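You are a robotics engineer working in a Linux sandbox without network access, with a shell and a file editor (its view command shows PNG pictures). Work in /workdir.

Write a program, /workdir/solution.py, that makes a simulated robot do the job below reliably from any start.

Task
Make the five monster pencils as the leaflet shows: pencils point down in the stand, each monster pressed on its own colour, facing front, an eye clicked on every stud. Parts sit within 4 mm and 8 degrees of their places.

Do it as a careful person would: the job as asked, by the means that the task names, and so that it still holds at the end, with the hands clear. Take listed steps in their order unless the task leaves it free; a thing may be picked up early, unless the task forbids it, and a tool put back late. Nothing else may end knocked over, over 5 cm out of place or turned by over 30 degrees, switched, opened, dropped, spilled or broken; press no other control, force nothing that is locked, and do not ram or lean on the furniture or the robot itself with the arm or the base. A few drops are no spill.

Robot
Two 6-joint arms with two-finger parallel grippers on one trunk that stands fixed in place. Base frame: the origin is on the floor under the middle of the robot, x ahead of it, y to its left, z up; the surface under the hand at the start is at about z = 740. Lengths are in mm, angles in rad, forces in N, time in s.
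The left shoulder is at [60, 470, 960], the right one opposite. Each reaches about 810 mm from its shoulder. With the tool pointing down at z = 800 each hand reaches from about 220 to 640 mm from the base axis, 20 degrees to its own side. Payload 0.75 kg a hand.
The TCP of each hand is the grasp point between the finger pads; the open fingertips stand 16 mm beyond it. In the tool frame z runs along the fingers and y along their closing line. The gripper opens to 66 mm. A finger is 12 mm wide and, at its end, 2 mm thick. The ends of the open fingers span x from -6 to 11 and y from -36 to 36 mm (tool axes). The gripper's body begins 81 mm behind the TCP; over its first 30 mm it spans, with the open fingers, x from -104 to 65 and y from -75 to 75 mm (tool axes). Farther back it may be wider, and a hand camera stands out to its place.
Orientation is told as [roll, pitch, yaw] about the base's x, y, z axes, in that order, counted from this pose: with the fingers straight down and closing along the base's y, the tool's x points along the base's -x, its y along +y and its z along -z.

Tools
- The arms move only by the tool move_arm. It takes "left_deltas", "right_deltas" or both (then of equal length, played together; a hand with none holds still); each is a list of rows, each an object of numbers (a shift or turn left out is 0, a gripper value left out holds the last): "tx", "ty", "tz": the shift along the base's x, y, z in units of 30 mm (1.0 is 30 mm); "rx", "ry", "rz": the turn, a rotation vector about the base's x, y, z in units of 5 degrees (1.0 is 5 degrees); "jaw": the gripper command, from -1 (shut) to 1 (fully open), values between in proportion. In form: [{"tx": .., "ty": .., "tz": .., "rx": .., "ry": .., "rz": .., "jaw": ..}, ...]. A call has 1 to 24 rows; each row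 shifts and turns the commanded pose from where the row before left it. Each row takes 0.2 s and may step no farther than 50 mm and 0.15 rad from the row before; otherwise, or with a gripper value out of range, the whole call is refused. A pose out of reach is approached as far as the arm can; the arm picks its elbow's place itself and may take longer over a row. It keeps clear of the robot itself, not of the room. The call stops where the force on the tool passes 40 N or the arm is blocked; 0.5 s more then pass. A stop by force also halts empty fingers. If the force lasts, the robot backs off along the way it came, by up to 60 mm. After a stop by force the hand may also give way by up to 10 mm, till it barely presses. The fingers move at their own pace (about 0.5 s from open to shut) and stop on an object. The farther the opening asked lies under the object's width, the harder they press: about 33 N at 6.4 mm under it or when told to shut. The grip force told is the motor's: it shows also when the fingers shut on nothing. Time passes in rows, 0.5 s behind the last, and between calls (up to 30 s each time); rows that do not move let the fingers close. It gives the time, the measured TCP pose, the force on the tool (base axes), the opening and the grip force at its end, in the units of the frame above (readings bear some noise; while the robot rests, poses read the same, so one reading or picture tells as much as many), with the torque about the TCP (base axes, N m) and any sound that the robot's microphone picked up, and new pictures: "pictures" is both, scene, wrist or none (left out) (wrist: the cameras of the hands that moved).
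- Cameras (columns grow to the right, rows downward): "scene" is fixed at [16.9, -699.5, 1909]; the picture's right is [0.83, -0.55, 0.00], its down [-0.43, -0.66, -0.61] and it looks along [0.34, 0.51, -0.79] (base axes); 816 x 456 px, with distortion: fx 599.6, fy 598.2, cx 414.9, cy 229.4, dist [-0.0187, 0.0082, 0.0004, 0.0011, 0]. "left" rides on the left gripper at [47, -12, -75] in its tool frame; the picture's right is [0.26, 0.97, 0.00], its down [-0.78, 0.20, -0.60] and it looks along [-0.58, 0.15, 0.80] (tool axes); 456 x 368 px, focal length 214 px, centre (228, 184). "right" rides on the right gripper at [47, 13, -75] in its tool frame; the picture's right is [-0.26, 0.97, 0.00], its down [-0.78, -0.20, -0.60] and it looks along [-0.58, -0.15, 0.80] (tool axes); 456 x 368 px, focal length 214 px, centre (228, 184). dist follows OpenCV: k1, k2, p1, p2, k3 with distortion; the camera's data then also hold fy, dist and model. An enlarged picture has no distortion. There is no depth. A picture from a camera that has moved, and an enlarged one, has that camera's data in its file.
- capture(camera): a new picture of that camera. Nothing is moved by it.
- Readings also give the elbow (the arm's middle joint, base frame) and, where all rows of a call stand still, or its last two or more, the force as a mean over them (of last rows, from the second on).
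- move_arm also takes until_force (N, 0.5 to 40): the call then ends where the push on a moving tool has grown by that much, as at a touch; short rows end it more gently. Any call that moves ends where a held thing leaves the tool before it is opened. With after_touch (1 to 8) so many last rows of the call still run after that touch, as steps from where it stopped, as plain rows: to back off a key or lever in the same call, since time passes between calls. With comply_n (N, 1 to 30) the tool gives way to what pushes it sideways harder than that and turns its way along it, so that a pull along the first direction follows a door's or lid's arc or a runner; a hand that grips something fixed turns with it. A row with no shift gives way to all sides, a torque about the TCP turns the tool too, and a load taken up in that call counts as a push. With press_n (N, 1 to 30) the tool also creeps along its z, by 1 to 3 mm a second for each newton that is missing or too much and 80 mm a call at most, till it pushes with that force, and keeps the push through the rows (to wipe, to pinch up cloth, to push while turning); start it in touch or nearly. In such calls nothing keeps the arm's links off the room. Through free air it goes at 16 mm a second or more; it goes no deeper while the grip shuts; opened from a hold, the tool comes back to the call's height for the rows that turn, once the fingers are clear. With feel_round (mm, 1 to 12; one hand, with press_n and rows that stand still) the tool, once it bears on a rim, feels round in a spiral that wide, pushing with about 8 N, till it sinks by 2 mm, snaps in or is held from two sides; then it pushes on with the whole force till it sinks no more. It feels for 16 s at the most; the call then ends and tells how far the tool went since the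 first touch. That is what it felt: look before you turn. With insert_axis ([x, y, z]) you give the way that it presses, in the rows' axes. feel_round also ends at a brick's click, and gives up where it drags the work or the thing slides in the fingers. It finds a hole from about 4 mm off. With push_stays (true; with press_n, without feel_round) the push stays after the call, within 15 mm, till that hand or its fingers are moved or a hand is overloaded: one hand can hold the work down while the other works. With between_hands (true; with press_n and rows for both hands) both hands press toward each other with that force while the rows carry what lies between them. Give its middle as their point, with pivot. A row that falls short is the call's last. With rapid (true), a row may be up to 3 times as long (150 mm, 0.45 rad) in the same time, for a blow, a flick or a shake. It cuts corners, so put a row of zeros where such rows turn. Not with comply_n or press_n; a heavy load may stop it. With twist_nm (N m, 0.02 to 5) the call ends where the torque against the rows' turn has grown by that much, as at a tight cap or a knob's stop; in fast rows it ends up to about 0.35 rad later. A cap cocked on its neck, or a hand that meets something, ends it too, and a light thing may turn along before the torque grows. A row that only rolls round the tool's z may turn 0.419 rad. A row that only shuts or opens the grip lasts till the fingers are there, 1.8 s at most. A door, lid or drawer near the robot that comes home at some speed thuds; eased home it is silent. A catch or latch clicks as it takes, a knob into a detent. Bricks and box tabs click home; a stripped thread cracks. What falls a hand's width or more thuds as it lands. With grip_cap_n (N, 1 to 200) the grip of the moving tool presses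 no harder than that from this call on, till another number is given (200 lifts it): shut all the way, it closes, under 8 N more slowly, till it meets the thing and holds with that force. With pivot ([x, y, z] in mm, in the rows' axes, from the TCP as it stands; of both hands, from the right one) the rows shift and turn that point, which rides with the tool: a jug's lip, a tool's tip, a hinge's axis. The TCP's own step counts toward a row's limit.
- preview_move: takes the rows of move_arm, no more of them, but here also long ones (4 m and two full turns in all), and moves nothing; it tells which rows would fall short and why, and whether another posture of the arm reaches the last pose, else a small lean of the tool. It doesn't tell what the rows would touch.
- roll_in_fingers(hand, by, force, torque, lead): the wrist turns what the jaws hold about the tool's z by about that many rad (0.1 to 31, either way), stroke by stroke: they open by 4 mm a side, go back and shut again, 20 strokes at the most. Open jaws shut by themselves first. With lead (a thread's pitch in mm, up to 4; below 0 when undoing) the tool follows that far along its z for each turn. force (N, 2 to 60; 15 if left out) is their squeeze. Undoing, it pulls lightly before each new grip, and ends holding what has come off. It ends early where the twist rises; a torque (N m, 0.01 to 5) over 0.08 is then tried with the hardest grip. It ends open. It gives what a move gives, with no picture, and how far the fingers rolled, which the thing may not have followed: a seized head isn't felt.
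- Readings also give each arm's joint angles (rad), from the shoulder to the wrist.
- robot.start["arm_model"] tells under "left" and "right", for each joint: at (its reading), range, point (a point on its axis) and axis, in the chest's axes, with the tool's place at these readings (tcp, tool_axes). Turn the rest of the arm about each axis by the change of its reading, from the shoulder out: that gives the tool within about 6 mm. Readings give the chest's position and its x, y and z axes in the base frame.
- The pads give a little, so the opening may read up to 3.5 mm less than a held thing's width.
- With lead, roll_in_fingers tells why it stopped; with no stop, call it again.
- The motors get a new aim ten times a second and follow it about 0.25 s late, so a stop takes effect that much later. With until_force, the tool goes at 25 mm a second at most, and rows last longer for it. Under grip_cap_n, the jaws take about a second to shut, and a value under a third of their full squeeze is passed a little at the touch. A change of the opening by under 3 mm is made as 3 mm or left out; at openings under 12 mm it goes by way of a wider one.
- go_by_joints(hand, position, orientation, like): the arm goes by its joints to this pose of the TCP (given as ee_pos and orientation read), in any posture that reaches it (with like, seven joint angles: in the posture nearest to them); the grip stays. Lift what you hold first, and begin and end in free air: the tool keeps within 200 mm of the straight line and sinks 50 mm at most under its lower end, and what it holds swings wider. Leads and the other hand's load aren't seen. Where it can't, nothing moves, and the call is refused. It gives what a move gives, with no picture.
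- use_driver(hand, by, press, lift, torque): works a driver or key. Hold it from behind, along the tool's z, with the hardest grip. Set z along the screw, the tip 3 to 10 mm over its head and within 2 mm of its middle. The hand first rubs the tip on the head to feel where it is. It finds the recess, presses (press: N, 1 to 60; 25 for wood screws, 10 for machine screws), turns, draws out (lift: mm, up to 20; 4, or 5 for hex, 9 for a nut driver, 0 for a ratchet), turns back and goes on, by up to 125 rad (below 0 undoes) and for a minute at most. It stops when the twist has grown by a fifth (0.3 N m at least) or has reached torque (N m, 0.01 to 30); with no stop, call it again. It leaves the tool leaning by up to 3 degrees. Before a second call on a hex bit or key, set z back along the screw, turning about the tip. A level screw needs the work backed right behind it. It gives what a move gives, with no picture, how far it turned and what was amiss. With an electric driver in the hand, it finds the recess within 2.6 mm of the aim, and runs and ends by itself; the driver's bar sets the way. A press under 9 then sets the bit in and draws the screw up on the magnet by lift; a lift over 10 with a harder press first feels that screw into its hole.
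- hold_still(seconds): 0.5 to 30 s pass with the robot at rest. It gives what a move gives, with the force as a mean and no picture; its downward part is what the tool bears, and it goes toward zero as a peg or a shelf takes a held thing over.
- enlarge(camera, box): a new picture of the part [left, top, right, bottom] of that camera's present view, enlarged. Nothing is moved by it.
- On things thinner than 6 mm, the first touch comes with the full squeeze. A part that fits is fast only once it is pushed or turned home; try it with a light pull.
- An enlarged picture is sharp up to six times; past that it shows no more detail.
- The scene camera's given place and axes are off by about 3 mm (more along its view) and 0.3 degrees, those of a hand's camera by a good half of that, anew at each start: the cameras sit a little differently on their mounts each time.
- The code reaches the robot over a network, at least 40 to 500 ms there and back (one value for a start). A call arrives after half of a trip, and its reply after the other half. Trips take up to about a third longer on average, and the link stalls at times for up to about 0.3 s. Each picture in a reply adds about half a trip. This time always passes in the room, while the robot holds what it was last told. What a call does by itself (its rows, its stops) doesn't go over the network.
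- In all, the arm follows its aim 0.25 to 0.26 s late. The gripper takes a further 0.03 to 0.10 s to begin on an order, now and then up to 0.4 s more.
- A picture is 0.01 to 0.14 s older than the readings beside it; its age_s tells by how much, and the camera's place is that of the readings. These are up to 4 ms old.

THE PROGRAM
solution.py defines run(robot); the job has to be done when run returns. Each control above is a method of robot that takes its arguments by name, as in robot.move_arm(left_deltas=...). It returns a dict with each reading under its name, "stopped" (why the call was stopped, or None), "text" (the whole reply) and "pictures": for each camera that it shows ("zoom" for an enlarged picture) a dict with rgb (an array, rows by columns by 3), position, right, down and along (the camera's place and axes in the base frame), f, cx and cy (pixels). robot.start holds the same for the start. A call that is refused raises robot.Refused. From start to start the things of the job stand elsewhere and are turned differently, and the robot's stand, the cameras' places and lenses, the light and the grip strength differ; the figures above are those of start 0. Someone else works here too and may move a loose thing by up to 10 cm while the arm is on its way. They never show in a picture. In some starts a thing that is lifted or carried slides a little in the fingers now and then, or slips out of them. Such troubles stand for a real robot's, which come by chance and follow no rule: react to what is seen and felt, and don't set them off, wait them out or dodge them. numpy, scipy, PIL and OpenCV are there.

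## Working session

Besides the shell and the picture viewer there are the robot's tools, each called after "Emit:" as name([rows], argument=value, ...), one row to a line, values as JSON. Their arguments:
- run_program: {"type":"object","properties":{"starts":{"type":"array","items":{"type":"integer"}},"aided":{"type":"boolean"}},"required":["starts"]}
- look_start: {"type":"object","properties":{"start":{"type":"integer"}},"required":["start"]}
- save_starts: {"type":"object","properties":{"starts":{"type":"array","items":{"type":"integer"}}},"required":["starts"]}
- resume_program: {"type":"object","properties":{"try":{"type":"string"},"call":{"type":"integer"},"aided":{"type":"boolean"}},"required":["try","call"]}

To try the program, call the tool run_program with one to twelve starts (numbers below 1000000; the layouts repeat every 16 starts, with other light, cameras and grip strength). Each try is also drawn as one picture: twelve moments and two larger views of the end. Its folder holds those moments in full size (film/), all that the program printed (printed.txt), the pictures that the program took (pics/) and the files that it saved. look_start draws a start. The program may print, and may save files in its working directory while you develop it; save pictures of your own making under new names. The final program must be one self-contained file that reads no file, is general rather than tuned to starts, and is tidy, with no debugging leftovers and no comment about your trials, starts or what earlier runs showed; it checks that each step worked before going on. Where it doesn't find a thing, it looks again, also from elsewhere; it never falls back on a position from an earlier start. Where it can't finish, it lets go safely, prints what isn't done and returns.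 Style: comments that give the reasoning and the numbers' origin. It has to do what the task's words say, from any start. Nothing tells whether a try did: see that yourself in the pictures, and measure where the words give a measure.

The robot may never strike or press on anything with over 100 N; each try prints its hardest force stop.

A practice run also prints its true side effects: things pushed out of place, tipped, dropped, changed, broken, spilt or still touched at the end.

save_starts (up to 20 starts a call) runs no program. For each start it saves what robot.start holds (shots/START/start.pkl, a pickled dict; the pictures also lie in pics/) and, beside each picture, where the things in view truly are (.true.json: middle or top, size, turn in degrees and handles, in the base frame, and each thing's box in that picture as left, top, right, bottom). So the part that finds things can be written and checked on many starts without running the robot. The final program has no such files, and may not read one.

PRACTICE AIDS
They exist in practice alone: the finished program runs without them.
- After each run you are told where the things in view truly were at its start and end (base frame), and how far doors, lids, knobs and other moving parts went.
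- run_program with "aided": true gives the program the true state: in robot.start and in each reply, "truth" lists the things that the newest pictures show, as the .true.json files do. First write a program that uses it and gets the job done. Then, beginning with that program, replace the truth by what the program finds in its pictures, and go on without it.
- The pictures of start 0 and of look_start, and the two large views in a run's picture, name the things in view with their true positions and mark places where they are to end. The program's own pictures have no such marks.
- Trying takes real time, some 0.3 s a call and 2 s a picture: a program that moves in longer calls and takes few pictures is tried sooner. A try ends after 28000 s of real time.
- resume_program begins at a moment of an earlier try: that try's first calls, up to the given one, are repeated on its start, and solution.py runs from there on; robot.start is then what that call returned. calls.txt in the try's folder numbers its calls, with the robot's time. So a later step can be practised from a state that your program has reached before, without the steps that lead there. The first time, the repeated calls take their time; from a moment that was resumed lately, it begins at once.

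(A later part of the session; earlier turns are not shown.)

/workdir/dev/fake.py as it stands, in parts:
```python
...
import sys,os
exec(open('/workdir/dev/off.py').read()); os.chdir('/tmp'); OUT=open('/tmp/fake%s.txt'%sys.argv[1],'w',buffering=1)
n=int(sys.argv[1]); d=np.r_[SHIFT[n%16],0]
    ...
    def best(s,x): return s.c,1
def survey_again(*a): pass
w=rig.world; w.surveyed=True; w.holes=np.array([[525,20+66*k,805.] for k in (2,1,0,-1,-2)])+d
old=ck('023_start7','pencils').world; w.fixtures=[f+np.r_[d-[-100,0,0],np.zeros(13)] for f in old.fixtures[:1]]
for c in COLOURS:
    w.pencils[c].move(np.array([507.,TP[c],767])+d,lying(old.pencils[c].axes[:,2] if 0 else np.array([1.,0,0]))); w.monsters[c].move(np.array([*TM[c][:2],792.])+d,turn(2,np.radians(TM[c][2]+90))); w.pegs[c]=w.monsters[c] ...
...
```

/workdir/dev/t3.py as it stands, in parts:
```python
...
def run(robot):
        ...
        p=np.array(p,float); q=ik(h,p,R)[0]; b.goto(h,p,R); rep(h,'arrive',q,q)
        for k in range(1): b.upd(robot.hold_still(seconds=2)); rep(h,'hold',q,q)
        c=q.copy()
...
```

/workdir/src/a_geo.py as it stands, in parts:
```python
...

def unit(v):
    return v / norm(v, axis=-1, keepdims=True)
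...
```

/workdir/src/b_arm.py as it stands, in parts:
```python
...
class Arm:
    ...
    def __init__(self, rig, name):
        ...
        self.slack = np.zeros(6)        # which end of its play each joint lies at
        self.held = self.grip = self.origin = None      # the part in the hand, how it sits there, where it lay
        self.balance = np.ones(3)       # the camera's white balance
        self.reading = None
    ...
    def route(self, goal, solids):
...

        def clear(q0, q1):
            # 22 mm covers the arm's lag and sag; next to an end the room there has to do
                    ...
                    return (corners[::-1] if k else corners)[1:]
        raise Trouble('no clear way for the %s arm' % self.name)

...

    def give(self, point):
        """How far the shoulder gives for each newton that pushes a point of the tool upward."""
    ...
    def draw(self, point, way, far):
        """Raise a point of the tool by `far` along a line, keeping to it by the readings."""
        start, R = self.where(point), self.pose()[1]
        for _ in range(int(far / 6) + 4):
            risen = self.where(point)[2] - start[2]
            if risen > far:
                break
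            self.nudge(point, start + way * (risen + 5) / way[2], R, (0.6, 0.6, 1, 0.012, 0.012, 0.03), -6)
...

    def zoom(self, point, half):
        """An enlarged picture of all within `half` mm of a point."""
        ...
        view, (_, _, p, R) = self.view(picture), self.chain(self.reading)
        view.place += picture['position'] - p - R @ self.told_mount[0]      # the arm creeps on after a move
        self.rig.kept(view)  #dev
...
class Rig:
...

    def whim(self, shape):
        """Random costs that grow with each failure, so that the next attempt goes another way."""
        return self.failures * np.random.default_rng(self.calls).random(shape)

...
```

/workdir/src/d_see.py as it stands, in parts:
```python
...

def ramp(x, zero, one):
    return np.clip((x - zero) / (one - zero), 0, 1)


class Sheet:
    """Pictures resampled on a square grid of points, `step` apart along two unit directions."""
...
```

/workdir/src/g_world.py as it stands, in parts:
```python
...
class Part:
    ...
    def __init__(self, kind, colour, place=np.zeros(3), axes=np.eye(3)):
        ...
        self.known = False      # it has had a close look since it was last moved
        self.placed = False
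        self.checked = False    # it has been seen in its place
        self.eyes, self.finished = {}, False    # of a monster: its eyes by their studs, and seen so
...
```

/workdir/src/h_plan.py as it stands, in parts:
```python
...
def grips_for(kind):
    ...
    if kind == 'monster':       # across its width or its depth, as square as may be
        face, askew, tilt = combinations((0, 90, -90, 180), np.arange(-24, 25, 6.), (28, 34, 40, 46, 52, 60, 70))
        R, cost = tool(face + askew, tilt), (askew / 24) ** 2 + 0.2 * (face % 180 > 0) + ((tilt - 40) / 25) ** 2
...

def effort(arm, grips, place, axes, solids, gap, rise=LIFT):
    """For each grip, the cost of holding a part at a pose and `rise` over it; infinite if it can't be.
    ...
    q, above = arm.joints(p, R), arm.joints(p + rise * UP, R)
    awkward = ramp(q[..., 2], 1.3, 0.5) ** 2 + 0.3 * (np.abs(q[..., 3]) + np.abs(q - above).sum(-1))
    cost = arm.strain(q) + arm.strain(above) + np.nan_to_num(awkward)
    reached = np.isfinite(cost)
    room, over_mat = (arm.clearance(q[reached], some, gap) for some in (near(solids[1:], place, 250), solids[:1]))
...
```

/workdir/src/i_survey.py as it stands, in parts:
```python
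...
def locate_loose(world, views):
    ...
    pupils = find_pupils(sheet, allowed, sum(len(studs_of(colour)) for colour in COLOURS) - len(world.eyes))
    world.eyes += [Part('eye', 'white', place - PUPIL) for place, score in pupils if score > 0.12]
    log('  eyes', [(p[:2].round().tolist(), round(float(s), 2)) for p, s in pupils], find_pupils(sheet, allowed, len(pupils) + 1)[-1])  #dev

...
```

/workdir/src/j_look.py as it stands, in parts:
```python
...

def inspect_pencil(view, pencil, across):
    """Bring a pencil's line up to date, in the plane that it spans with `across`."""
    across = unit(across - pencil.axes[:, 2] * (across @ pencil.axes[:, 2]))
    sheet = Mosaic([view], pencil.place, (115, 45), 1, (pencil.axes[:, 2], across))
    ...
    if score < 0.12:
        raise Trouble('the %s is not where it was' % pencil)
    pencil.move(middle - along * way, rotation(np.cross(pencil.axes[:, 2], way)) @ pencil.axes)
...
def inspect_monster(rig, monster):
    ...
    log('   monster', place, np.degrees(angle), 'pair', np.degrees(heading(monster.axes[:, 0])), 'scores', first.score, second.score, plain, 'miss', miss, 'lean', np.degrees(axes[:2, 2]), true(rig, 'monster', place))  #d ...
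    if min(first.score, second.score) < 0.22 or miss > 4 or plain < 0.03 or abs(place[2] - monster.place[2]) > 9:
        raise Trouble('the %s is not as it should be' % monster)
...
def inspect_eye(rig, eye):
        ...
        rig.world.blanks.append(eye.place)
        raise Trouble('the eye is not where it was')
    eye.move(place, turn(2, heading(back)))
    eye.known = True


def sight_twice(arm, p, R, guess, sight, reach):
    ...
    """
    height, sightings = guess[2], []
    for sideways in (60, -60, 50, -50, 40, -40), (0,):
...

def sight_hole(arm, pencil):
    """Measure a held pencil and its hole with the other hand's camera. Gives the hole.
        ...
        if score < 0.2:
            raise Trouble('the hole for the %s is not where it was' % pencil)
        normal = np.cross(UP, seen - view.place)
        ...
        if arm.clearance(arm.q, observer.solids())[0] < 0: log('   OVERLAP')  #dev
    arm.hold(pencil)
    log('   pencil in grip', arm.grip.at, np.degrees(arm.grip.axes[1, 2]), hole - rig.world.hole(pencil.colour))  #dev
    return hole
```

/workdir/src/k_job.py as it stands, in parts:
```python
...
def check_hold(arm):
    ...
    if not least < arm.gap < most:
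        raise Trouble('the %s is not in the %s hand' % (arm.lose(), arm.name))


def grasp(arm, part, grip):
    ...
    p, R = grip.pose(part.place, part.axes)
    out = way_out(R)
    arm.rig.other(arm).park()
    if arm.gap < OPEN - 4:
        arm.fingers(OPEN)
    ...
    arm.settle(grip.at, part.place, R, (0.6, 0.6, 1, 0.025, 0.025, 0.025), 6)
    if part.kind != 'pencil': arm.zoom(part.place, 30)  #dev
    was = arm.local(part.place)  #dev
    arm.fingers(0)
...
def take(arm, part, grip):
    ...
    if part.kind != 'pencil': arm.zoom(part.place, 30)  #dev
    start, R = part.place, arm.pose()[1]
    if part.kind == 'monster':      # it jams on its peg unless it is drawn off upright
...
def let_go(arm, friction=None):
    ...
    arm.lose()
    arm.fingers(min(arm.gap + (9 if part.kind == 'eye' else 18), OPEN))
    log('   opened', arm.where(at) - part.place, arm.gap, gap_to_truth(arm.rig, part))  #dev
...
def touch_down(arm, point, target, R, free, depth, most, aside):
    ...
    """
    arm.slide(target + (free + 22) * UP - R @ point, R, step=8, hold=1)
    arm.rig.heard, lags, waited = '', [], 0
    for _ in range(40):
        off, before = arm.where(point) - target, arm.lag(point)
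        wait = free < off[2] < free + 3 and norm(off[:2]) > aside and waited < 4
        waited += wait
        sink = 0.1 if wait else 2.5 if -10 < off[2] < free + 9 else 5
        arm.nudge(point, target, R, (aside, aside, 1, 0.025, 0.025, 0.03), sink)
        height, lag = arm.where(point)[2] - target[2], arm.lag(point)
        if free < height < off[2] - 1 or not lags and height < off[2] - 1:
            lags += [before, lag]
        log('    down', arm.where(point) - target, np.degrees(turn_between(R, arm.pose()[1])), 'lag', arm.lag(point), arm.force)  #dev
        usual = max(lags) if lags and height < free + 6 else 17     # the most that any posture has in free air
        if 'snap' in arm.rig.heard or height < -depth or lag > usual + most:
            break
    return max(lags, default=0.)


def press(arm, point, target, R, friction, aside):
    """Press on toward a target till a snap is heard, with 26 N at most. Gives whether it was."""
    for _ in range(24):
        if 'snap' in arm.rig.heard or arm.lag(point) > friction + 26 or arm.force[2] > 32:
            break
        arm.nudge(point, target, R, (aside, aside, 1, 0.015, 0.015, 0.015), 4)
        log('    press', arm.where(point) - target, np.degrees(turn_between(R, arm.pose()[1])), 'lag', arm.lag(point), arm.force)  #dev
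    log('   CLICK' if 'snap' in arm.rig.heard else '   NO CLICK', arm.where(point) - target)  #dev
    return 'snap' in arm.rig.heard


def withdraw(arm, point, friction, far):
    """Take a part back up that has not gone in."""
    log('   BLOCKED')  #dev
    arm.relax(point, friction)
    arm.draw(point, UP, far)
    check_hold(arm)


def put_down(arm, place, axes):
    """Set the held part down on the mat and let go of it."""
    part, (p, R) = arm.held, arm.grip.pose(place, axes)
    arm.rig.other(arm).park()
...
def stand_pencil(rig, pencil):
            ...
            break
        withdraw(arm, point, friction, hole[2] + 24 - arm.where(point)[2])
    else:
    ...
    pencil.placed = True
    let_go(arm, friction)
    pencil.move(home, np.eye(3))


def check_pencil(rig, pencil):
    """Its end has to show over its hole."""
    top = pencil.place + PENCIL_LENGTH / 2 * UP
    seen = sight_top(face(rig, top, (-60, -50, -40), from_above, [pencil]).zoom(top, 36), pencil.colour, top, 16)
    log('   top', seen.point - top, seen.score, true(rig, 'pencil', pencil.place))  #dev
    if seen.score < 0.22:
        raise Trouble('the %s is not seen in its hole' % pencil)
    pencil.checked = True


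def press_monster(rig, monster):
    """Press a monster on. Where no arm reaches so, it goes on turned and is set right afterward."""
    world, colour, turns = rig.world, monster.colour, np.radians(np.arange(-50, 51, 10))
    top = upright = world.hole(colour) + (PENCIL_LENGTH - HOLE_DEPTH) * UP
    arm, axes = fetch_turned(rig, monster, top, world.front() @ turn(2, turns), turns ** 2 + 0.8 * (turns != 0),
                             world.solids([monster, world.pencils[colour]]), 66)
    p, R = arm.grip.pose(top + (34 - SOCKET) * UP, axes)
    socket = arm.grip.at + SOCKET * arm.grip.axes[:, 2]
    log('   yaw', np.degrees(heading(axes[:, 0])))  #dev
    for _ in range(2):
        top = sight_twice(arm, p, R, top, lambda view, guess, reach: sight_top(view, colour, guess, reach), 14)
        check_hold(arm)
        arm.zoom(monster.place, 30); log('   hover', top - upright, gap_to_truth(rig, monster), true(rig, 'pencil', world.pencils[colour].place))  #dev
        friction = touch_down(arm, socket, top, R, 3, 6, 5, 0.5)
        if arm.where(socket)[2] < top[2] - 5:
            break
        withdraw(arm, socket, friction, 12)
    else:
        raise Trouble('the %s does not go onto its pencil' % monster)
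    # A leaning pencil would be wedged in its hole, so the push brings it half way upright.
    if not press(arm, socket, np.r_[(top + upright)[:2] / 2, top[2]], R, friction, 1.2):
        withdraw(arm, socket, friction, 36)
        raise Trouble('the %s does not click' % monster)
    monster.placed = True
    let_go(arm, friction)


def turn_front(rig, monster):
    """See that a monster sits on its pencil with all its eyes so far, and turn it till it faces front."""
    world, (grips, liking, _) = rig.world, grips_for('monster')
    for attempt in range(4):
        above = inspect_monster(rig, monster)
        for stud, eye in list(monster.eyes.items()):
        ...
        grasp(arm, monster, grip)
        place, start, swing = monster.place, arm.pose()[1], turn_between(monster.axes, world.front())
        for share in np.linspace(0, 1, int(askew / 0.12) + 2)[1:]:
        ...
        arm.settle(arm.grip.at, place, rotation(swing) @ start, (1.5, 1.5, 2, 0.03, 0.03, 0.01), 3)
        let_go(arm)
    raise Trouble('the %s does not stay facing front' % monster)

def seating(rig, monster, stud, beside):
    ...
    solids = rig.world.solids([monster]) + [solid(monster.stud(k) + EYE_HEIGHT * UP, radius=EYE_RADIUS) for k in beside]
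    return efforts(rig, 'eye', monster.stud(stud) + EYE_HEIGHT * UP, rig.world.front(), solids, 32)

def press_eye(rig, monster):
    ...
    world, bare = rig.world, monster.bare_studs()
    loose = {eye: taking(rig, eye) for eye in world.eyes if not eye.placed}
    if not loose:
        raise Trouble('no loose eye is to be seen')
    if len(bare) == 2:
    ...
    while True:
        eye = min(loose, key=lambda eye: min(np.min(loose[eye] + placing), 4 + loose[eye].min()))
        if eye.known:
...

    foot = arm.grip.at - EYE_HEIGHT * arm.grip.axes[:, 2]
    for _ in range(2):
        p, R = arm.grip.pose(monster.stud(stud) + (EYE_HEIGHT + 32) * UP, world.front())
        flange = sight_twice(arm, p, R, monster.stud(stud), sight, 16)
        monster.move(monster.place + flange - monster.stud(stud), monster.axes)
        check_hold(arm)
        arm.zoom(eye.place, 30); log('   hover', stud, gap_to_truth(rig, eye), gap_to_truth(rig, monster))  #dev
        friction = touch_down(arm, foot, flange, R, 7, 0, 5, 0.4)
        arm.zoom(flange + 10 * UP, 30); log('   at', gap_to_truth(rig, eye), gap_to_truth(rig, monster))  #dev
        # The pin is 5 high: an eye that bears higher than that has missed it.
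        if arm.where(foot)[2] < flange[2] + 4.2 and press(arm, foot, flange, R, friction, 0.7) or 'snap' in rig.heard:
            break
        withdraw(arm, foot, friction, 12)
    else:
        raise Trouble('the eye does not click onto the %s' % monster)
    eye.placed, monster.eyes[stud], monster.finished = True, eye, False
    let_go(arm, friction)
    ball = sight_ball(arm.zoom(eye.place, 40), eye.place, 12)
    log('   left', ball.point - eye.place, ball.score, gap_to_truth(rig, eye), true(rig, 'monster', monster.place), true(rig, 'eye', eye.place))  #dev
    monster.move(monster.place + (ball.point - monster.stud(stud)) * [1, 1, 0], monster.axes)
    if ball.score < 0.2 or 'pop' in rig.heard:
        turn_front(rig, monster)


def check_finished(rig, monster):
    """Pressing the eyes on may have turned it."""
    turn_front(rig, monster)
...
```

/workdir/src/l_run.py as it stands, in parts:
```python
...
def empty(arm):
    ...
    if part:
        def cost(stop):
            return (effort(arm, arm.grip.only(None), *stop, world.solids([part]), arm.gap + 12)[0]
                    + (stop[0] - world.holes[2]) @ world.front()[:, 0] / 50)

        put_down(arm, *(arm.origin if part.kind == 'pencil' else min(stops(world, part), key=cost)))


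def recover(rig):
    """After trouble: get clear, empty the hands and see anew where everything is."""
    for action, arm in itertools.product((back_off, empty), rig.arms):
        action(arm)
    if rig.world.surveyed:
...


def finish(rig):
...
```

```bash
cd /workdir; cp -r src /tmp/src_031; cat > /tmp/e1.py <<'EOF'
exec(open('/workdir/dev/ed.py').read())
# ---- a_geo
sub('a_geo.py','''def unit(v):''','''class Missing(Trouble):
    """A thing is not where it was last seen."""


def ramp(x, zero, one):
    return np.clip((x - zero) / (one - zero), 0, 1)


def unit(v):''')
sub('d_see.py','''def ramp(x, zero, one):
    return np.clip((x - zero) / (one - zero), 0, 1)


''','')
# ---- b_arm
between('b_arm.py','        def clear(q0, q1):','        raise Trouble(\'no clear way','''        def clear(q0, q1, strict):
            # 22 mm covers the arm's lag and sag; next to an end the room there has to do
            way = self.between(q0, q1, 14)
            from_ends = norm(self.chain(way)[2][:, None] - tcp, axis=2)
            wanted = np.minimum((at_ends - 3 + 0.25 * strict * from_ends).min(1), 12 + 10 * strict)
            return (self.clearance(way, solids) > wanted).all()

        if clear(*ends, 1):
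            return [goal]
        rng = np.random.default_rng(self.rig.calls)
        trees = [[[ends[0]]], [[ends[1]]]]
        for attempt in range(900):
            k, strict, wild = attempt % 2, ramp(attempt, 700, 60), rng.random()
            branch = trees[k][rng.integers(len(trees[k]))] if attempt % 6 > 1 and attempt > 30 else trees[k][0]
            _, _, p, R = self.chain(branch[-1])
            via = self.joints(p + rng.uniform([-120, -60, 0], [30, 60, 140]) * [wild, wild, 1],
                              rotation(rng.normal(0, 0.15 * wild, 3)) @ R)
            if np.isnan(via[0]) or attempt % 5 == 4:
                via = branch[-1] + rng.uniform(0.1, 0.7, 6) * (PARKED - branch[-1])
            if not clear(branch[-1], via, strict):
                continue
            trees[k].append(branch + [via])
            for far in trees[1 - k][:1] + trees[1 - k][1:][-3:]:
                if clear(via, far[-1], strict):
                    corners = trees[k][-1] + far[::-1]
                    if attempt > 60: log('  route attempts', attempt)  #dev
                    return (corners[::-1] if k else corners)[1:]
''')
sub('b_arm.py','''        """Raise a point of the tool by `far` along a line, keeping to it by the readings."""''',
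'''        """Raise a point of the tool by `far` along a line, keeping to it by the readings.

        A part that has clicked is never pulled: it would bring its pencil along.
        """''')
sub('b_arm.py','''            if risen > far:
''','''            if risen > far or self.held and self.rig.clicked():
''')
between('b_arm.py','    def zoom(self, point, half):','        view.place +=','''    def enlarged(self, point, half):
        """An enlarged picture of all within `half` mm of a point of the tool."""
        (at, large), size = self.pixel(point), self.lens[2]
        if (at < 0).any() or (at > size).any():
            raise Trouble('the %s camera does not face the thing' % self.name)
        scale = np.clip(2 * half * large / size[1], 1 / 6, 1)      # six times enlarged is as sharp as it gets
        corner = np.clip(at - size * scale / 2, 0, size * (1 - scale))
        box = np.r_[corner, corner + size * scale].round().astype(int).tolist()
        return self.rig.call('enlarge', camera=self.name, box=box)['pictures']['zoom']

    def zoom(self, point, half):
        picture = self.enlarged(self.local(point), half)
        view, (_, _, p, R) = self.view(picture), self.chain(self.reading)
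''')
sub('b_arm.py','''    def whim(self, shape):''','''    def clicked(self):
        """Whether a snap was heard since a part was last gripped."""
        return 'snap' in self.heard

    def whim(self, shape):''')
sub('b_arm.py','''        return self.failures * np.random''','''        return min(self.failures, 4) * np.random''')
sub('b_arm.py','''        self.held = self.grip = self.origin = None      # the part in the hand, how it sits there, where it lay
''','''        self.held = self.origin = None      # the part in the hand and where it lay
        self.grip = self.imprint = None     # how it sits there and how it looked when gripped
''')
sub('b_arm.py','''    def give(self, point):''','''    def drift(self, point):
        """How the tool turns for each mm that a point of it sinks while the wrist's joints rest."""
        J = self.jacobian(self.q, point)
        return J[3:, :3] @ np.linalg.solve(J[:3, :3], -UP)

    def give(self, point):''')
# ---- h_plan
between('h_plan.py',"        face, askew, tilt = combinations(","def effort(",'''        face, askew, tilt = combinations((0, 90, -90, 180), np.arange(-24, 25, 6.), (28, 34, 40, 46, 52, 60))
        R, cost = tool(face + askew, tilt), (askew / 24) ** 2 + 0.2 * (face % 180 > 0) + ((tilt - 38) / 20) ** 2
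        return Grip(np.tile([2.5, 0, 6], (len(R), 1)), np.swapaxes(R, 1, 2)), cost, 60.
    # An eye: the pupil, 3 in radius, may hardly stand out of the ball toward a pad. Past a roll of
    # 105 the camera can't see under it. Held off the pads' middle, it fits beside another eye.
    azimuth, tilt, roll, aside = combinations(np.arange(-180, 180, 10.), np.arange(12, 45, 8.),
                                              np.arange(-105, 106, 15.), (0, 3, -3))
    R = tool(azimuth, tilt, roll)
    pupil, down = np.abs(R[:, :, 1] @ PUPIL), np.abs(R[:, 2])
    # The fingers reach as far past its middle as keeps their lowest corner 2.6 over its foot.
    past = (EYE_HEIGHT - 2.6 - 8.5 * down[:, 0] - aside * R[:, 2, 0] - 15.5 * down[:, 1]) / down[:, 2]
    cost = 0.3 * (roll / 90) ** 2 + ramp(pupil, 5, 7.2) ** 2 + 0.7 * (aside != 0) + 0.3 * ramp(past, 5, 3)
    fit = (pupil < 7.2) & (past > 3) & ((aside == 0) | (tilt < 21))
    at = np.c_[2.5 - aside, 0 * aside, 16 - np.minimum(past, 5.5)]
    return Grip(at[fit], np.swapaxes(R[fit], 1, 2)), cost[fit], 26.


''')
sub('h_plan.py','''    awkward = ramp(q[..., 2], 1.3, 0.5) ** 2 + 0.3 * (np.abs(q[..., 3]) + np.abs(q - above).sum(-1))
    cost = arm.strain(q) + arm.strain(above) + np.nan_to_num(awkward)
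''','''    elbow = np.minimum(q[..., 2], above[..., 2])
    awkward = 2.5 * ramp(elbow, 1.2, 0.75) ** 2 + 0.3 * (np.abs(q[..., 3]) + np.abs(q - above).sum(-1))
    cost = np.where(elbow > 0.75, arm.strain(q) + arm.strain(above) + awkward, np.inf)
''')
# ---- i_survey
sub('i_survey.py','''    world.eyes += [Part('eye', 'white', place - PUPIL) for place, score in pupils if score > 0.12]
''','''    for place, score in (pupil for pupil in pupils if pupil[1] > 0.12):
        world.eyes.append(Part('eye', 'white', place - PUPIL))
        world.eyes[-1].doubt = ramp(score / pupils[0][1], 0.75, 0.4)
''')
sub('g_world.py','''        self.placed = False
''','''        self.placed, self.doubt = False, 0.
''')
# ---- j_look
sub('j_look.py',"raise Trouble('the %s is not where it was' % pencil)","raise Missing('the %s is not where it was' % pencil)")
sub('j_look.py',"raise Trouble('the eye is not where it was')","raise Missing('the eye is not where it was')")
sub('j_look.py',"raise Trouble('the hole for","raise Missing('the hole for")
sub('j_look.py',"plain < 0.03","plain < 0.12")
between('j_look.py',"    height, sightings = guess[2], []","def sight_hole",'''    def look(sideways, expected):
        shifts = np.transpose(combinations(np.arange(-54, 37, 6), sideways, (0, -8, -16, -28)))
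        q, seen = arm.joints(p + shifts @ R.T, R), (expected - p) @ R - shifts
        steep = -unit(seen - arm.mount[0]) @ R[2]
        cost = (arm.strain(q) + np.abs(shifts) @ [1 / 40, -1 / 30, 1 / 25] + 3 * ramp(steep, 0.5, 0.2) ** 2
                + 6 * ramp(arm.outlook(seen), 24, 4) ** 2 + 9 * ramp(arm.clearance(q, arm.obstacles()), 14, 2) ** 2)
        best = np.argmin(cost + arm.rig.whim(len(q)))
        log('   look', shifts[best], arm.outlook(seen)[best], steep[best], arm.clearance(q[best], arm.obstacles()), cost[best])  #dev
        arm.travel(q[best], hold=2)
        return sight(arm.zoom(expected, reach + 24), expected, reach), shifts[best, 1]

    first, side = look((60, -60, 50, -50, 40, -40), guess)
    if first.score < 0.3:
        first = max(first, look(np.sign(side) * [-60, -50, -40], guess)[0], key=lambda sighting: sighting.score)
    second, _ = look((0,), first.point if first.score > 0.22 else guess)
    point, miss = meeting([first, second])
    log('   twice', point, 'd', point - guess, 'miss', miss, 'scores', first.score, second.score)  #dev
    if miss > 1 or abs(point[2] - guess[2]) > 8 or min(first.score, second.score) < 0.22:
        raise Trouble('the thing at %s is not as expected' % guess.round())
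    return point


''')
sub('j_look.py','''        inspect_pencil(view, pencil, across)
''','''        inspect_pencil(view, pencil, across)
        arm.hold(pencil)
''')
sub('j_look.py','''    arm.hold(pencil)
    log('   pencil in grip\'''','''    log('   pencil in grip\'''')
add('j_look.py','''class Imprint(Patch):
    """The fine grain of a part between the fingers, in the tool's axes: it shows whether the part slides."""

    def __init__(self, arm, at, kind):
        half = 14 if kind == 'eye' else 24
        super().__init__(View(arm.enlarged(at, half + 6), *arm.mount, arm.balance), at, half, half / 80)
        shade = np.log(self.grey + 20)
        self.grain = self.blur(shade, 1.2 * self.step) - self.blur(shade, 5 * self.step)
        with open('imprints.pkl', 'ab') as f: pickle.dump((arm.rig.calls, kind, self.rgb.astype(np.uint8)), f)  #dev

    def since(self, earlier):
        """How far the part has moved across the line of sight, and how alike it looks."""
        match = cv2.matchTemplate(self.grain, earlier.grain[44:-44, 44:-44], cv2.TM_CCOEFF_NORMED)
        _, alike, _, corner = cv2.minMaxLoc(match)
        log('   imprint', (np.array(corner) - 44) * self.step, alike)  #dev
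        return (np.array(corner) - 44) * self.step @ self.directions, alike


''')
EOF
python3 /tmp/e1.py; tail -c 300 src/j_look.py | head -5; grep -n "^class Imprint" -B4 src/j_look.py
```

```text
    match = cv2.matchTemplate(self.grain, earlier.grain[44:-44, 44:-44], cv2.TM_CCOEFF_NORMED)
        _, alike, _, corner = cv2.minMaxLoc(match)
        log('   imprint', (np.array(corner) - 44) * self.step, alike)  #dev
        return (np.array(corner) - 44) * self.step @ self.directions, alike

159-    log('   pencil in grip', arm.grip.at, np.degrees(arm.grip.axes[1, 2]), hole - rig.world.hole(pencil.colour))  #dev
160-    return hole
161-
162-
163:class Imprint(Patch):
```

```bash
cd /workdir; cat > /tmp/e2.py <<'EOF'
exec(open('/workdir/dev/ed.py').read())
sub('h_plan.py','- aside * R[:, 2, 0]','+ aside * R[:, 2, 0]')
sub('k_job.py',"""        raise Trouble('the %s is not in the %s hand' % (arm.lose(), arm.name))
""","""        raise Missing('the %s is not in the %s hand' % (arm.lose(), arm.name))


def has_slid(arm):
    \"\"\"Whether the held part sits otherwise than when it was gripped. A firm hold shows under 0.5 mm.\"\"\"
    check_hold(arm)
    shift, alike = Imprint(arm, arm.imprint.centre, arm.held.kind).since(arm.imprint)
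    return norm(shift) > 1.5 or alike < 0.3
""")
sub('k_job.py',"""    out = way_out(R)
    arm.rig.other(arm).park()
""","""    out, part.known = way_out(R), False
    arm.rig.other(arm).park()
""")
between('k_job.py',"    if part.kind != 'pencil': arm.zoom(part.place, 30)  #dev\n    was","    start, R = part.place","""    before = part.kind == 'eye' and Imprint(arm, arm.local(part.place), part.kind)
    was = arm.local(part.place)  #dev
    arm.fingers(0)
    arm.imprint = part.kind != 'pencil' and Imprint(arm, grip.at if not before else before.centre, part.kind)
    if before:      # the pads push it over the mat a little
        shift, alike = arm.imprint.since(before)
        moved = Sighting(arm.where(arm.mount[0]), arm.where(before.centre + shift), alike)
        part.move(moved.at_height(part.place[2]), part.axes)
    log('   gripped', part, arm.gap, was - grip.at, arm.local(part.place) - grip.at, gap_to_truth(arm.rig, part))  #dev
    arm.hold(part)
    arm.origin, arm.rig.heard = (part.place, part.axes), ''
    if not before:
        arm.grip.at[1] = 0      # the pads have centred it
    check_hold(arm)
    if before and (norm(shift) > 4 or alike < 0.3):
        let_go(arm)
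        raise Trouble('the eye turned as the fingers closed')


def take(arm, part, grip):
    grasp(arm, part, grip)
""")
sub('k_job.py',"(9 if part.kind == 'eye' else 18)","(7.5 if part.kind == 'eye' else 18)")
between('k_job.py',"    arm.slide(target + (free + 22) * UP - R @ point","def put_down","""    arm.slide(target + (free + 22) * UP - R @ point, R, step=8, hold=1)
    drift, lags, waited = arm.drift(point), [], 0
    for _ in range(40):
        off, before = arm.where(point) - target, arm.lag(point)
        wait = free < off[2] < free + 3 and norm(off[:2]) > aside and waited < 4
        waited += wait
        sink = 0.1 if wait else 2.5 if -10 < off[2] < free + 9 else 5
        # The wrist is set early, so that it can rest while the tool comes down.
        within = np.repeat([aside + 1, 0.008] if off[2] > free + 12 else [aside, 0.025], 3)
        arm.nudge(point, target, rotation(-drift * max(off[2] - sink, 0)) @ R, within, sink)
        height, lag = arm.where(point)[2] - target[2], arm.lag(point)
        if free < height < off[2] - 1 or not lags and height < off[2] - 1:
            lags += [before, lag]
        log('    down', arm.where(point) - target, np.degrees(turn_between(R, arm.pose()[1])), 'lag', arm.lag(point), arm.force)  #dev
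        usual = max(lags if lags and height < free + 6 else lags + [17])    # 17 is the most of any posture
        if arm.rig.clicked() or height < -depth or lag > usual + most:
            break
    return max(lags, default=0.)


def press(arm, point, target, R, friction, aside, depth):
    \"\"\"Press on through a target till a snap is heard: with 26 N at most, and no deeper than `depth`.\"\"\"
    for _ in range(24):
        if (arm.rig.clicked() or arm.lag(point) > friction + 26 or arm.force[2] > 32
                or arm.where(point)[2] < target[2] - depth):
            break
        arm.nudge(point, target, R, (aside, aside, 1, 0.015, 0.015, 0.015), 4)
        log('    press', arm.where(point) - target, np.degrees(turn_between(R, arm.pose()[1])), 'lag', arm.lag(point), arm.force)  #dev
    log('   CLICK' if arm.rig.clicked() else '   NO CLICK', arm.where(point) - target)  #dev


def withdraw(arm, point, friction, target, over):
    \"\"\"Take a part that has not gone in back to `over` the target. It may yet click as the push eases.\"\"\"
    log('   BLOCKED')  #dev
    arm.relax(point, friction)
    arm.draw(point, UP, target[2] + over - arm.where(point)[2])
    check_hold(arm)


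""")
sub('k_job.py',"withdraw(arm, point, friction, hole[2] + 24 - arm.where(point)[2])","withdraw(arm, point, friction, hole, 24)")
sub('k_job.py',"""        raise Trouble('the %s is not seen in its hole' % pencil)
    pencil.checked = True
""","""        raise Missing('the %s is not seen in its hole' % pencil)
    top = seen.at_height(top[2])
    axes = leaning(rig.world.hole(pencil.colour), top)
    pencil.move(top - PENCIL_LENGTH / 2 * axes[:, 2], axes)
    pencil.checked = True
""")
sub('k_job.py','''def check_pencil(rig, pencil):
    """Its end has to show over its hole."""
    top = pencil.place + PENCIL_LENGTH / 2 * UP
''','''def leaning(hole, point):
    """The lean of a pencil whose line passes a point. It rocks about a spot 25 down its hole, by up to 5 degrees."""
    swing = np.cross(UP, unit(point - hole + 25 * UP))
    return rotation(swing * 0.087 / max(norm(swing), 0.087))


def check_pencil(rig, pencil):
    """Its end has to show over its hole."""
    top = rig.world.hole(pencil.colour) + (PENCIL_LENGTH - HOLE_DEPTH) * UP
''')
sub('k_job.py',"pencil.colour, top, 16)","pencil.colour, top, 20)")
between('k_job.py',"def press_monster","def turn_front",'''def press_monster(rig, monster):
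    """Press a monster on. Where no arm reaches so, it goes on a little turned and is set right afterward."""
    world, pencil, turns = rig.world, rig.world.pencils[monster.colour], np.radians(np.arange(-20, 21, 10))
    upright = world.hole(pencil.colour) + (PENCIL_LENGTH - HOLE_DEPTH) * UP
    top = pencil.place + PENCIL_LENGTH / 2 * pencil.axes[:, 2]
    arm, axes = fetch_turned(rig, monster, upright, world.front() @ turn(2, turns), turns ** 2 + 0.8 * (turns != 0),
                             world.solids([monster, pencil]), 66)
    p, R = arm.grip.pose(top + (34 - SOCKET) * UP, axes)
    socket = arm.grip.at + SOCKET * arm.grip.axes[:, 2]
    log('   yaw', np.degrees(heading(axes[:, 0])))  #dev
    try:
        for _ in range(2):
            top = sight_twice(arm, p, R, top, lambda view, guess, reach: sight_top(view, pencil.colour, guess, reach), 18)
            log('   hover', top - upright, gap_to_truth(rig, monster), true(rig, 'pencil', pencil.place))  #dev
            if has_slid(arm):
                raise Trouble('the %s has slid in the fingers' % monster)
            friction = touch_down(arm, socket, top, R, 3, 6, 5, 0.5)
            if arm.where(socket)[2] < top[2] - 5 and not has_slid(arm):
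                # A leaning pencil would be wedged in its hole, so the push brings it half way upright.
                press(arm, socket, np.r_[(top + upright)[:2] / 2, top[2]], R, friction, 1.2, 38)
            if not rig.clicked():
                withdraw(arm, socket, friction, top, 12)
            if rig.clicked():
                break
        else:
            raise Trouble('the %s does not click onto its pencil' % monster)
    finally:
        monster.placed = pencil.checked = rig.clicked()
    let_go(arm, friction)


''')
between('k_job.py',"        place, start, swing = monster.place","        let_go(arm)\n    raise","""        place, R = monster.place, world.front() @ arm.grip.axes.T
        arm.slide(place - R @ arm.grip.at, R, step=6, hold=1)
        log('    turn', monster.place - place, np.degrees(turn_between(world.front(), monster.axes)), arm.force)  #dev
        arm.settle(arm.grip.at, place, R, (1.5, 1.5, 2, 0.03, 0.03, 0.012), 4)
""")
sub('k_job.py',"""    loose = {eye: taking(rig, eye) for eye in world.eyes if not eye.placed}
    if not loose:
        raise Trouble(""","""    loose = {eye: taking(rig, eye) for eye in world.eyes if not eye.placed}
    if not loose:
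        raise Missing(""")
sub('k_job.py',"key=lambda eye: min(np.min(loose[eye] + placing), 4 + loose[eye].min()))","key=lambda eye: min(np.min(loose[eye] + placing), 4 + loose[eye].min()) + 8 * eye.doubt)")
sub('j_look.py',"    eye.known = True\n","    eye.known, eye.doubt = True, 0.\n")
between('k_job.py',"    foot = arm.grip.at - EYE_HEIGHT","    let_go(arm, friction)\n    ball","""    foot = arm.grip.at - EYE_HEIGHT * arm.grip.axes[:, 2]
    try:
        for _ in range(2):
            p, R = arm.grip.pose(monster.stud(stud) + (EYE_HEIGHT + 32) * UP, monster.axes)
            flange = sight_twice(arm, p, R, monster.stud(stud), sight, 16)
            monster.move(monster.place + flange - monster.stud(stud), monster.axes)
            log('   hover', stud, gap_to_truth(rig, eye), gap_to_truth(rig, monster))  #dev
            if has_slid(arm):
                raise Trouble('the eye has slid in the fingers')
            R = leaning(world.hole(monster.colour), monster.place) @ R      # it clicks only if square to its stud
            friction = touch_down(arm, foot, flange, R, 7, 0, 5, 0.4)
            # The pin is 5 high: an eye that bears as high as that has missed it.
            if not rig.clicked() and arm.where(foot)[2] < flange[2] + 3.5 and not has_slid(arm):
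                log('   at', gap_to_truth(rig, eye), gap_to_truth(rig, monster))  #dev
                press(arm, foot, flange, R, friction, 0.7, 6)
            if not rig.clicked():
                withdraw(arm, foot, friction, flange, 14)
            if rig.clicked():
                break
        else:
            raise Trouble('the eye does not click onto the %s' % monster)
    finally:
        eye.placed = monster.checked = rig.clicked()
        if eye.placed:
            monster.eyes[stud], monster.finished = eye, False
""")
sub('k_job.py',"""    if ball.score < 0.2 or 'pop' in rig.heard:
        turn_front(rig, monster)
""","""    monster.checked = ball.score > 0.2 and 'pop' not in rig.heard
""")
sub('k_job.py',"EYE_HEIGHT * UP, rig.world.front(), solids, 32)","EYE_HEIGHT * UP, monster.axes, solids, 32)")
# ---- l_run
between('l_run.py',"        def cost(stop):","def finish","""        def cost(stop):
            place, axes = stop
            return (effort(arm, arm.grip.only(None), place + 3 * UP, axes, world.solids([part]), arm.gap + 12)[0]
                    + (place - world.holes[2]) @ world.front()[:, 0] / 50)

        put_down(arm, *(arm.origin if part.kind == 'pencil' else min(stops(world, part), key=cost)))


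def recover(rig, missing):
    \"\"\"After trouble: get clear and empty the hands. If a thing is missing or the trouble recurs, look all over.\"\"\"
    for action, arm in itertools.product((back_off, empty), rig.arms):
        action(arm)
    if rig.world.surveyed and (missing or rig.failures % 2 == 0):
        survey_again(rig)


""")
between('l_run.py',"    while rig.failures < 6","            if not rig.world.surveyed","""    troubles = []
    while rig.failures < 9 and len(troubles) < 40 and undone(rig.world):
        try:
            if rig.failures:
                recover(rig, isinstance(troubles[-1], Missing))
""")
sub('l_run.py',"""            rig.failures += 1
            if rig.failures > 3: break  #dev
""","""            rig.failures += 1
            troubles.append(trouble)
            if rig.failures > 4 or len(troubles) > 9: break  #dev
""")
sub('s_dev.py',"'grip': a.grip and tuple(a.grip)}","'grip': a.grip and tuple(a.grip), 'imprint': None}")
sub('s_dev.py',"p.held = getattr(p, 'held', False);","p.doubt = getattr(p, 'doubt', 0.);")
s=open('/workdir/dev/fake.py').read()
if 'class Imprint' not in s:
    s=s.replace("def survey_again(*a): pass","def survey_again(*a): pass\nclass Imprint:\n    def __init__(s,a,at,k): s.centre=at; robot.pics+=1\n    def since(s,e): return np.zeros(3),1.")
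    open('/workdir/dev/fake.py','w').write(s)
EOF
python3 /tmp/e2.py; python3 build.py; sed -n '/^def grasp/,/^def let_go/p' src/k_job.py | head -5; time sh dev/fakeall.sh
```

```text
def grasp(arm, part, grip):
    """Come at a part from above, measure it with this hand's camera and grip it."""
    p, R = grip.pose(part.place, part.axes)
    out, part.known = way_out(R), False
    arm.rig.other(arm).park()
4 calls 898 sim 2310 pics 172 cpu 81 undone 0
Trouble: no hand can bring the white eye to its place
Trouble: no hand can bring the white eye to its place
Trouble: no hand can bring the white eye to its place
Trouble: no hand can bring the white eye to its place
Trouble: no hand can bring the white eye to its place
0 calls 794 sim 1890 pics 128 cpu 131 undone 10
1 calls 969 sim 2340 pics 187 cpu 130 undone 0
2 calls 1022 sim 2492 pics 192 cpu 152 undone 0
Trouble: no hand can bring the white eye to its place
Trouble: no hand can bring the white eye to its place
Trouble: no hand can bring the white eye to its place
Trouble: no hand can bring the white eye to its place
Trouble: no hand can bring the white eye to its place
5 calls 817 sim 1956 pics 137 cpu 126 undone 9
Trouble: no hand can bring the white eye to its place
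Trouble: no hand can bring the white eye to its place
Trouble: no hand can bring the white eye to its place
Trouble: no hand can bring the white eye to its place
Trouble: no hand can bring the white eye to its place
6 calls 968 sim 2329 pics 174 cpu 164 undone 6
7 calls 954 sim 2388 pics 187 cpu 115 undone 0
Still running in the background as job /tmp/bash_jobs.1000/8b3374bed914 (pid 7408).
```

```bash
sleep 200; cat /tmp/bash_jobs.1000/8b3374bed914/stdout | tail -32 | cut -c1-200; for n in 0 5 6; do grep "==\|choose\|grip .*cost\|TROUB" /tmp/fake$n.txt | grep -B7 -m1 TROUB | cut -c1-150; done
```

```text
TROUBLE no hand can bring the white eye to its place 792
TROUBLE no hand can bring the white eye to its place 792
TROUBLE no hand can bring the white eye to its place 792
4 staged 3 0.0 0.0 0.0 0.0 0.0 maxcost 2.71 3.39 3.62 look 0.64 0.7 0.85
1 staged 6 0.0 0.0 0.0 0.0 0.0 maxcost 3.77 3.98 6.51 look 0.54 0.6 0.83
2 staged 7 0.0 0.0 0.0 0.0 0.0 maxcost 3.63 4.18 4.69 look 0.56 0.69 0.81
5 staged 5 0.0 0.0 0.0 0.0 0.0 maxcost 2.48 2.49 3.97 look 0.57 0.58 0.86
TROUBLE no hand can bring the white eye to its place 815
TROUBLE no hand can bring the white eye to its place 815
TROUBLE no hand can bring the white eye to its place 815
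TROUBLE no hand can bring the white eye to its place 815
TROUBLE no hand can bring the white eye to its place 815
6 staged 7 0.0 0.0 0.0 0.0 0.0 maxcost 2.33 2.46 2.51 look 0.59 0.59 0.89
TROUBLE no hand can bring the white eye to its place 966
TROUBLE no hand can bring the white eye to its place 966
TROUBLE no hand can bring the white eye to its place 966
TROUBLE no hand can bring the white eye to its place 966
TROUBLE no hand can bring the white eye to its place 966
7 staged 6 0.0 0.0 0.0 0.0 0.0 maxcost 2.32 2.34 4.4 look 0.6 0.61 0.62
11 staged 6 0.0 0.0 0.0 0.0 0.0 maxcost 3.12 3.82 4.72 look 0.49 0.99 1.32
TROUBLE no hand can bring the white eye to its place 907
TROUBLE no hand can bring the white eye to its place 907
TROUBLE no hand can bring the white eye to its place 907
TROUBLE no hand can bring the white eye to its place 907
TROUBLE no hand can bring the white eye to its place 907
15 staged 5 0.0 0.0 0.0 0.0 0.0 maxcost 3.16 3.55 4.77 look 0.51 0.97 1.25
13 staged 6 0.0 0.0 0.0 0.0 0.0 maxcost 3.14 3.82 4.69 look 0.56 0.96 1.21
TROUBLE no hand can bring the white eye to its place 908
TROUBLE no hand can bring the white eye to its place 908
TROUBLE no hand can bring the white eye to its place 908
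TROUBLE no hand can bring the white eye to its place 908
TROUBLE no hand can bring the white eye to its place 908
== press_eye purple monster time 1707.1
  choose 7.28 inf (array([380. , -20. , 758.7]), np.float64(0.0))
  grip white eye right az 30.0 tilt 12.0 slant 0.0 xz -0.21 cost 0.29
  choose 5.99 5.99 None
  grip white eye left az -50.0 tilt 20.0 slant 0.0 xz -0.34 cost 5.99
== press_eye orange monster time 1862.2
  choose inf inf None
TROUBLE no hand can bring the white eye to its place 792
== press_eye orange monster time 1767.8
  choose 2.27 inf (array([405. , -50. , 758.7]), np.float64(-30.0))
  grip white eye right az 30.0 tilt 12.0 slant 0.0 xz -0.21 cost 0.28
  choose 1.0 1.0 None
  grip white eye left az -30.0 tilt 28.0 slant 0.0 xz -0.47 cost 1.0
== press_eye orange monster time 1926.1
  choose inf inf None
TROUBLE no hand can bring the white eye to its place 815
== press_eye red monster time 2147.9
  choose 3.7 inf (array([310. ,  40. , 758.7]), np.float64(-120.0))
  grip white eye right az -180.0 tilt 12.0 slant 0.0 xz -0.21 cost 0.24
  choose 2.46 2.46 None
  grip white eye left az -40.0 tilt 28.0 slant 0.0 xz -0.47 cost 2.46
== press_eye red monster time 2300.1
  choose inf inf None
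TROUBLE no hand can bring the white eye to its place 966
```

```bash
cd /workdir; cat > /tmp/t1.py <<'EOF'
exec(open('/workdir/dev/off.py').read())
rig=ck('031_start71',773); w=rig.world
azimuth, tilt, roll, aside, pastv = combinations(np.arange(-180, 180, 10.), np.arange(12, 69, 8.), np.arange(-105, 106, 15.), (0, 3, -3),(0,))
R = tool(azimuth, tilt, roll); pupil, down = np.abs(R[:, :, 1] @ PUPIL), np.abs(R[:, 2])
past = (EYE_HEIGHT - 2.6 - 8.5 * down[:, 0] + aside * R[:, 2, 0] - 15.5 * down[:, 1]) / down[:, 2]
for minpast in (3,1.5):
  fit=(pupil<7.2)&(past>minpast); at=np.c_[2.5-aside,0*aside,16-np.clip(past,3,5.5)]
  G=Grip(at[fit],np.swapaxes(R[fit],1,2)); print('minpast',minpast,fit.sum())
  for (X,Y) in ((525,20),(525,70),(525,86),(525,-46),(525,4),(475,-12)):
    out=[]
    for stud in (0,1):
      c=np.array([X,Y+(11.5,-11.5)[stud],961.]); nb=[solid(np.array([X,Y-(11.5,-11.5)[stud],961.]),radius=9.5), solid(np.array([X,Y,929.]),*BODIES['monster'])]
      for dy in (66,-66): nb+=[solid(np.array([X,Y+dy,929.]),*BODIES['monster'])]
      nb+=[solid(np.array([X,Y+66+k,961.]),radius=9.5) for k in (11.5,-11.5)]
      best=[]
      for arm in rig.arms:
        p,Rr=G.pose(c,np.eye(3)); q=arm.joints(p,Rr); qa=arm.joints(p+32*UP,Rr); el=np.minimum(q[:,2],qa[:,2]); ok=np.isfinite(el)&(el>.55)
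        room=arm.clearance(q[ok],nb,25); idx=np.flatnonzero(ok); st=arm.strain(q[ok])
        for need in (1.5,3):
          g=(room>need)&(st<.6)
          if g.any(): k=np.argmax(np.where(g,el[ok],0)); i=np.flatnonzero(fit)[idx[k]]; best.append((need,round(el[ok][k],2),arm.name[0],int(azimuth[i]),int(tilt[i]),int(roll[i]),int(aside[i]),round(room[k],1)))
      out.append([tuple(map(lambda x: x if isinstance(x,(str,int)) else float(x),max([b for b in best if b[0]==n],default=(n,0))))[1:] for n in (1.5,3)])
    print((X,Y),*out)
EOF
python3 /tmp/t1.py
```

```text
minpast 3 1354
(525, 20) [(0,), (0,)] [(0,), (0,)]
(525, 70) [(0,), (0,)] [(0,), (0,)]
(525, 86) [(0,), (0,)] [(0.62, 'l', -30, 20, 30, -3, 2.5), (0,)]
(525, -46) [(0,), (0,)] [(0,), (0,)]
(525, 4) [(0,), (0,)] [(0,), (0,)]
(475, -12) [(0,), (0,)] [(0,), (0,)]
minpast 1.5 1940
(525, 20) [(0.75, 'l', -50, 28, 0, 3, 1.6), (0,)] [(0,), (0,)]
(525, 70) [(1.03, 'l', -50, 28, 0, 3, 1.6), (0.76, 'l', -30, 20, -90, -3, 4.8)] [(0.56, 'l', -40, 20, -105, 3, 2.6), (0,)]
(525, 86) [(1.1, 'l', -50, 28, 0, 3, 1.6), (0.86, 'l', -30, 20, -90, -3, 4.8)] [(0.71, 'l', -40, 20, -105, 3, 2.6), (0.69, 'l', -30, 20, -105, 3, 3.2)]
(525, -46) [(0,), (0,)] [(0.91, 'r', 50, 28, 0, 3, 1.6), (0,)]
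(525, 4) [(0.61, 'l', -50, 28, 0, 3, 1.6), (0,)] [(0,), (0,)]
(475, -12) [(0.87, 'l', -50, 28, 0, 3, 1.6), (0,)] [(1.02, 'r', 50, 28, 0, 3, 1.6), (0.7, 'r', 30, 20, 90, -3, 4.8)]
```

```bash
cd /workdir; cat > src/t_5.py <<'EOF'
def T(rig, kind, p):
    return true(rig, kind, p)
def run(robot):
    rig = Rig(robot, World()); first_survey(rig); w = rig.world; checkpoint(rig, 'surveyed')
    L, Rr = rig.arms
    try:
        # the fingers, seen by the other hand
        for roll in (0, 180):
            R = tool(0, 30, 0); p = np.array([380., -20 + w.holes[2][1], 990])
            arm, obs = (Rr, L) if roll == 0 else (L, Rr)
            obs.park(); arm.travel(arm.joints(p, R), hold=2, jaw=20)
            tip = arm.where(np.array([0, 0, 0.]))
            q, c = vantage(obs, [tip], (-10, 0, -20), toward(-np.pi / 2 * arm.side, 6), w.solids(), w.solids() + arm.solids())
            obs.travel(q, hold=2, jaw=OPEN); rig.tag = 'fingers'; obs.zoom(tip, 45); arm.zoom(tip, 45); obs.park()
    except Trouble as t: log('T', t)
    eyes = sorted(w.eyes, key=lambda e: e.place[0] + 0.01 * e.place[1])
    for k, (off, aside, high) in enumerate([(90, 0, 60), (60, 0, 120), (30, 5, 200), (30, -5, 200), (0, 8, 200), (0, -8, 200)]):
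        eye = eyes[k]
        try:
            rig.tag = 'eye%d' % k
            inspect_eye(rig, eye)
            az = np.array([off, -off, 180 - off, off - 180.]); R = tool(az, 12, 0)
            G = Grip(np.tile([2.5 - aside, 0, 11.5], (4, 1)), np.swapaxes(R, 1, 2))
            c = np.array([effort(a, G, eye.place, eye.axes, w.solids([eye]), 26) for a in rig.arms]); s, i = np.unravel_index(c.argmin(), c.shape); arm = rig.arms[s]
            log('TEST', off, aside, az[i], arm.name, c.min(), T(rig, 'eye', eye.place))
            take(arm, eye, G.only(i))
            log('RESULT gap', arm.gap, T(rig, 'eye', eye.place))
            spot = np.r_[w.holes[2][:2] + [-130, -60 + 50 * k], MAT + high]
            arm.travel(arm.joints(spot, tool(-30 * (1 if s == 0 else -1), 12, 0)), hold=2); has_slid(arm)
            arm.lose(); arm.fingers(OPEN); rig.call('hold_still', seconds=2); arm.picture()
            log('DROPPED', spot, [(t['centre'], t['yaw'], t['tilt']) for t in rig.truth if t['name'].endswith('eye')])
        except Trouble as t:
            log('T', t)
            for arm in rig.arms:
                if arm.held: arm.lose()
                back_off(arm)
    try:
        rig.tag = 'monster'
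        for c, high, y in ('green', 110, -20), ('orange', 190, 120):
            m = w.monsters[c]; inspect_monster(rig, m); arm, grip = cheapest(rig, m, taking(rig, m)); take(arm, m, grip)
            spot = np.r_[w.holes[2][:2] + [-100, y], MAT + high]
            arm.travel(arm.joints(spot, arm.pose()[1]), hold=2); has_slid(arm)
            arm.lose(); arm.fingers(OPEN); rig.call('hold_still', seconds=2); arm.picture()
            log('DROPPED', spot, [(t['centre'], t['yaw'], t['tilt']) for t in rig.truth if t['name'].endswith('monster')])
    except Trouble as t: log('T', t)
    views = views_of(sweep(rig, OVERHEAD)); pickle.dump([v.__dict__ for v in views], open('over_end.pkl', 'wb')); checkpoint(rig, 'end')
EOF
python3 build.py t_5.py
```

```text
(no output)
```

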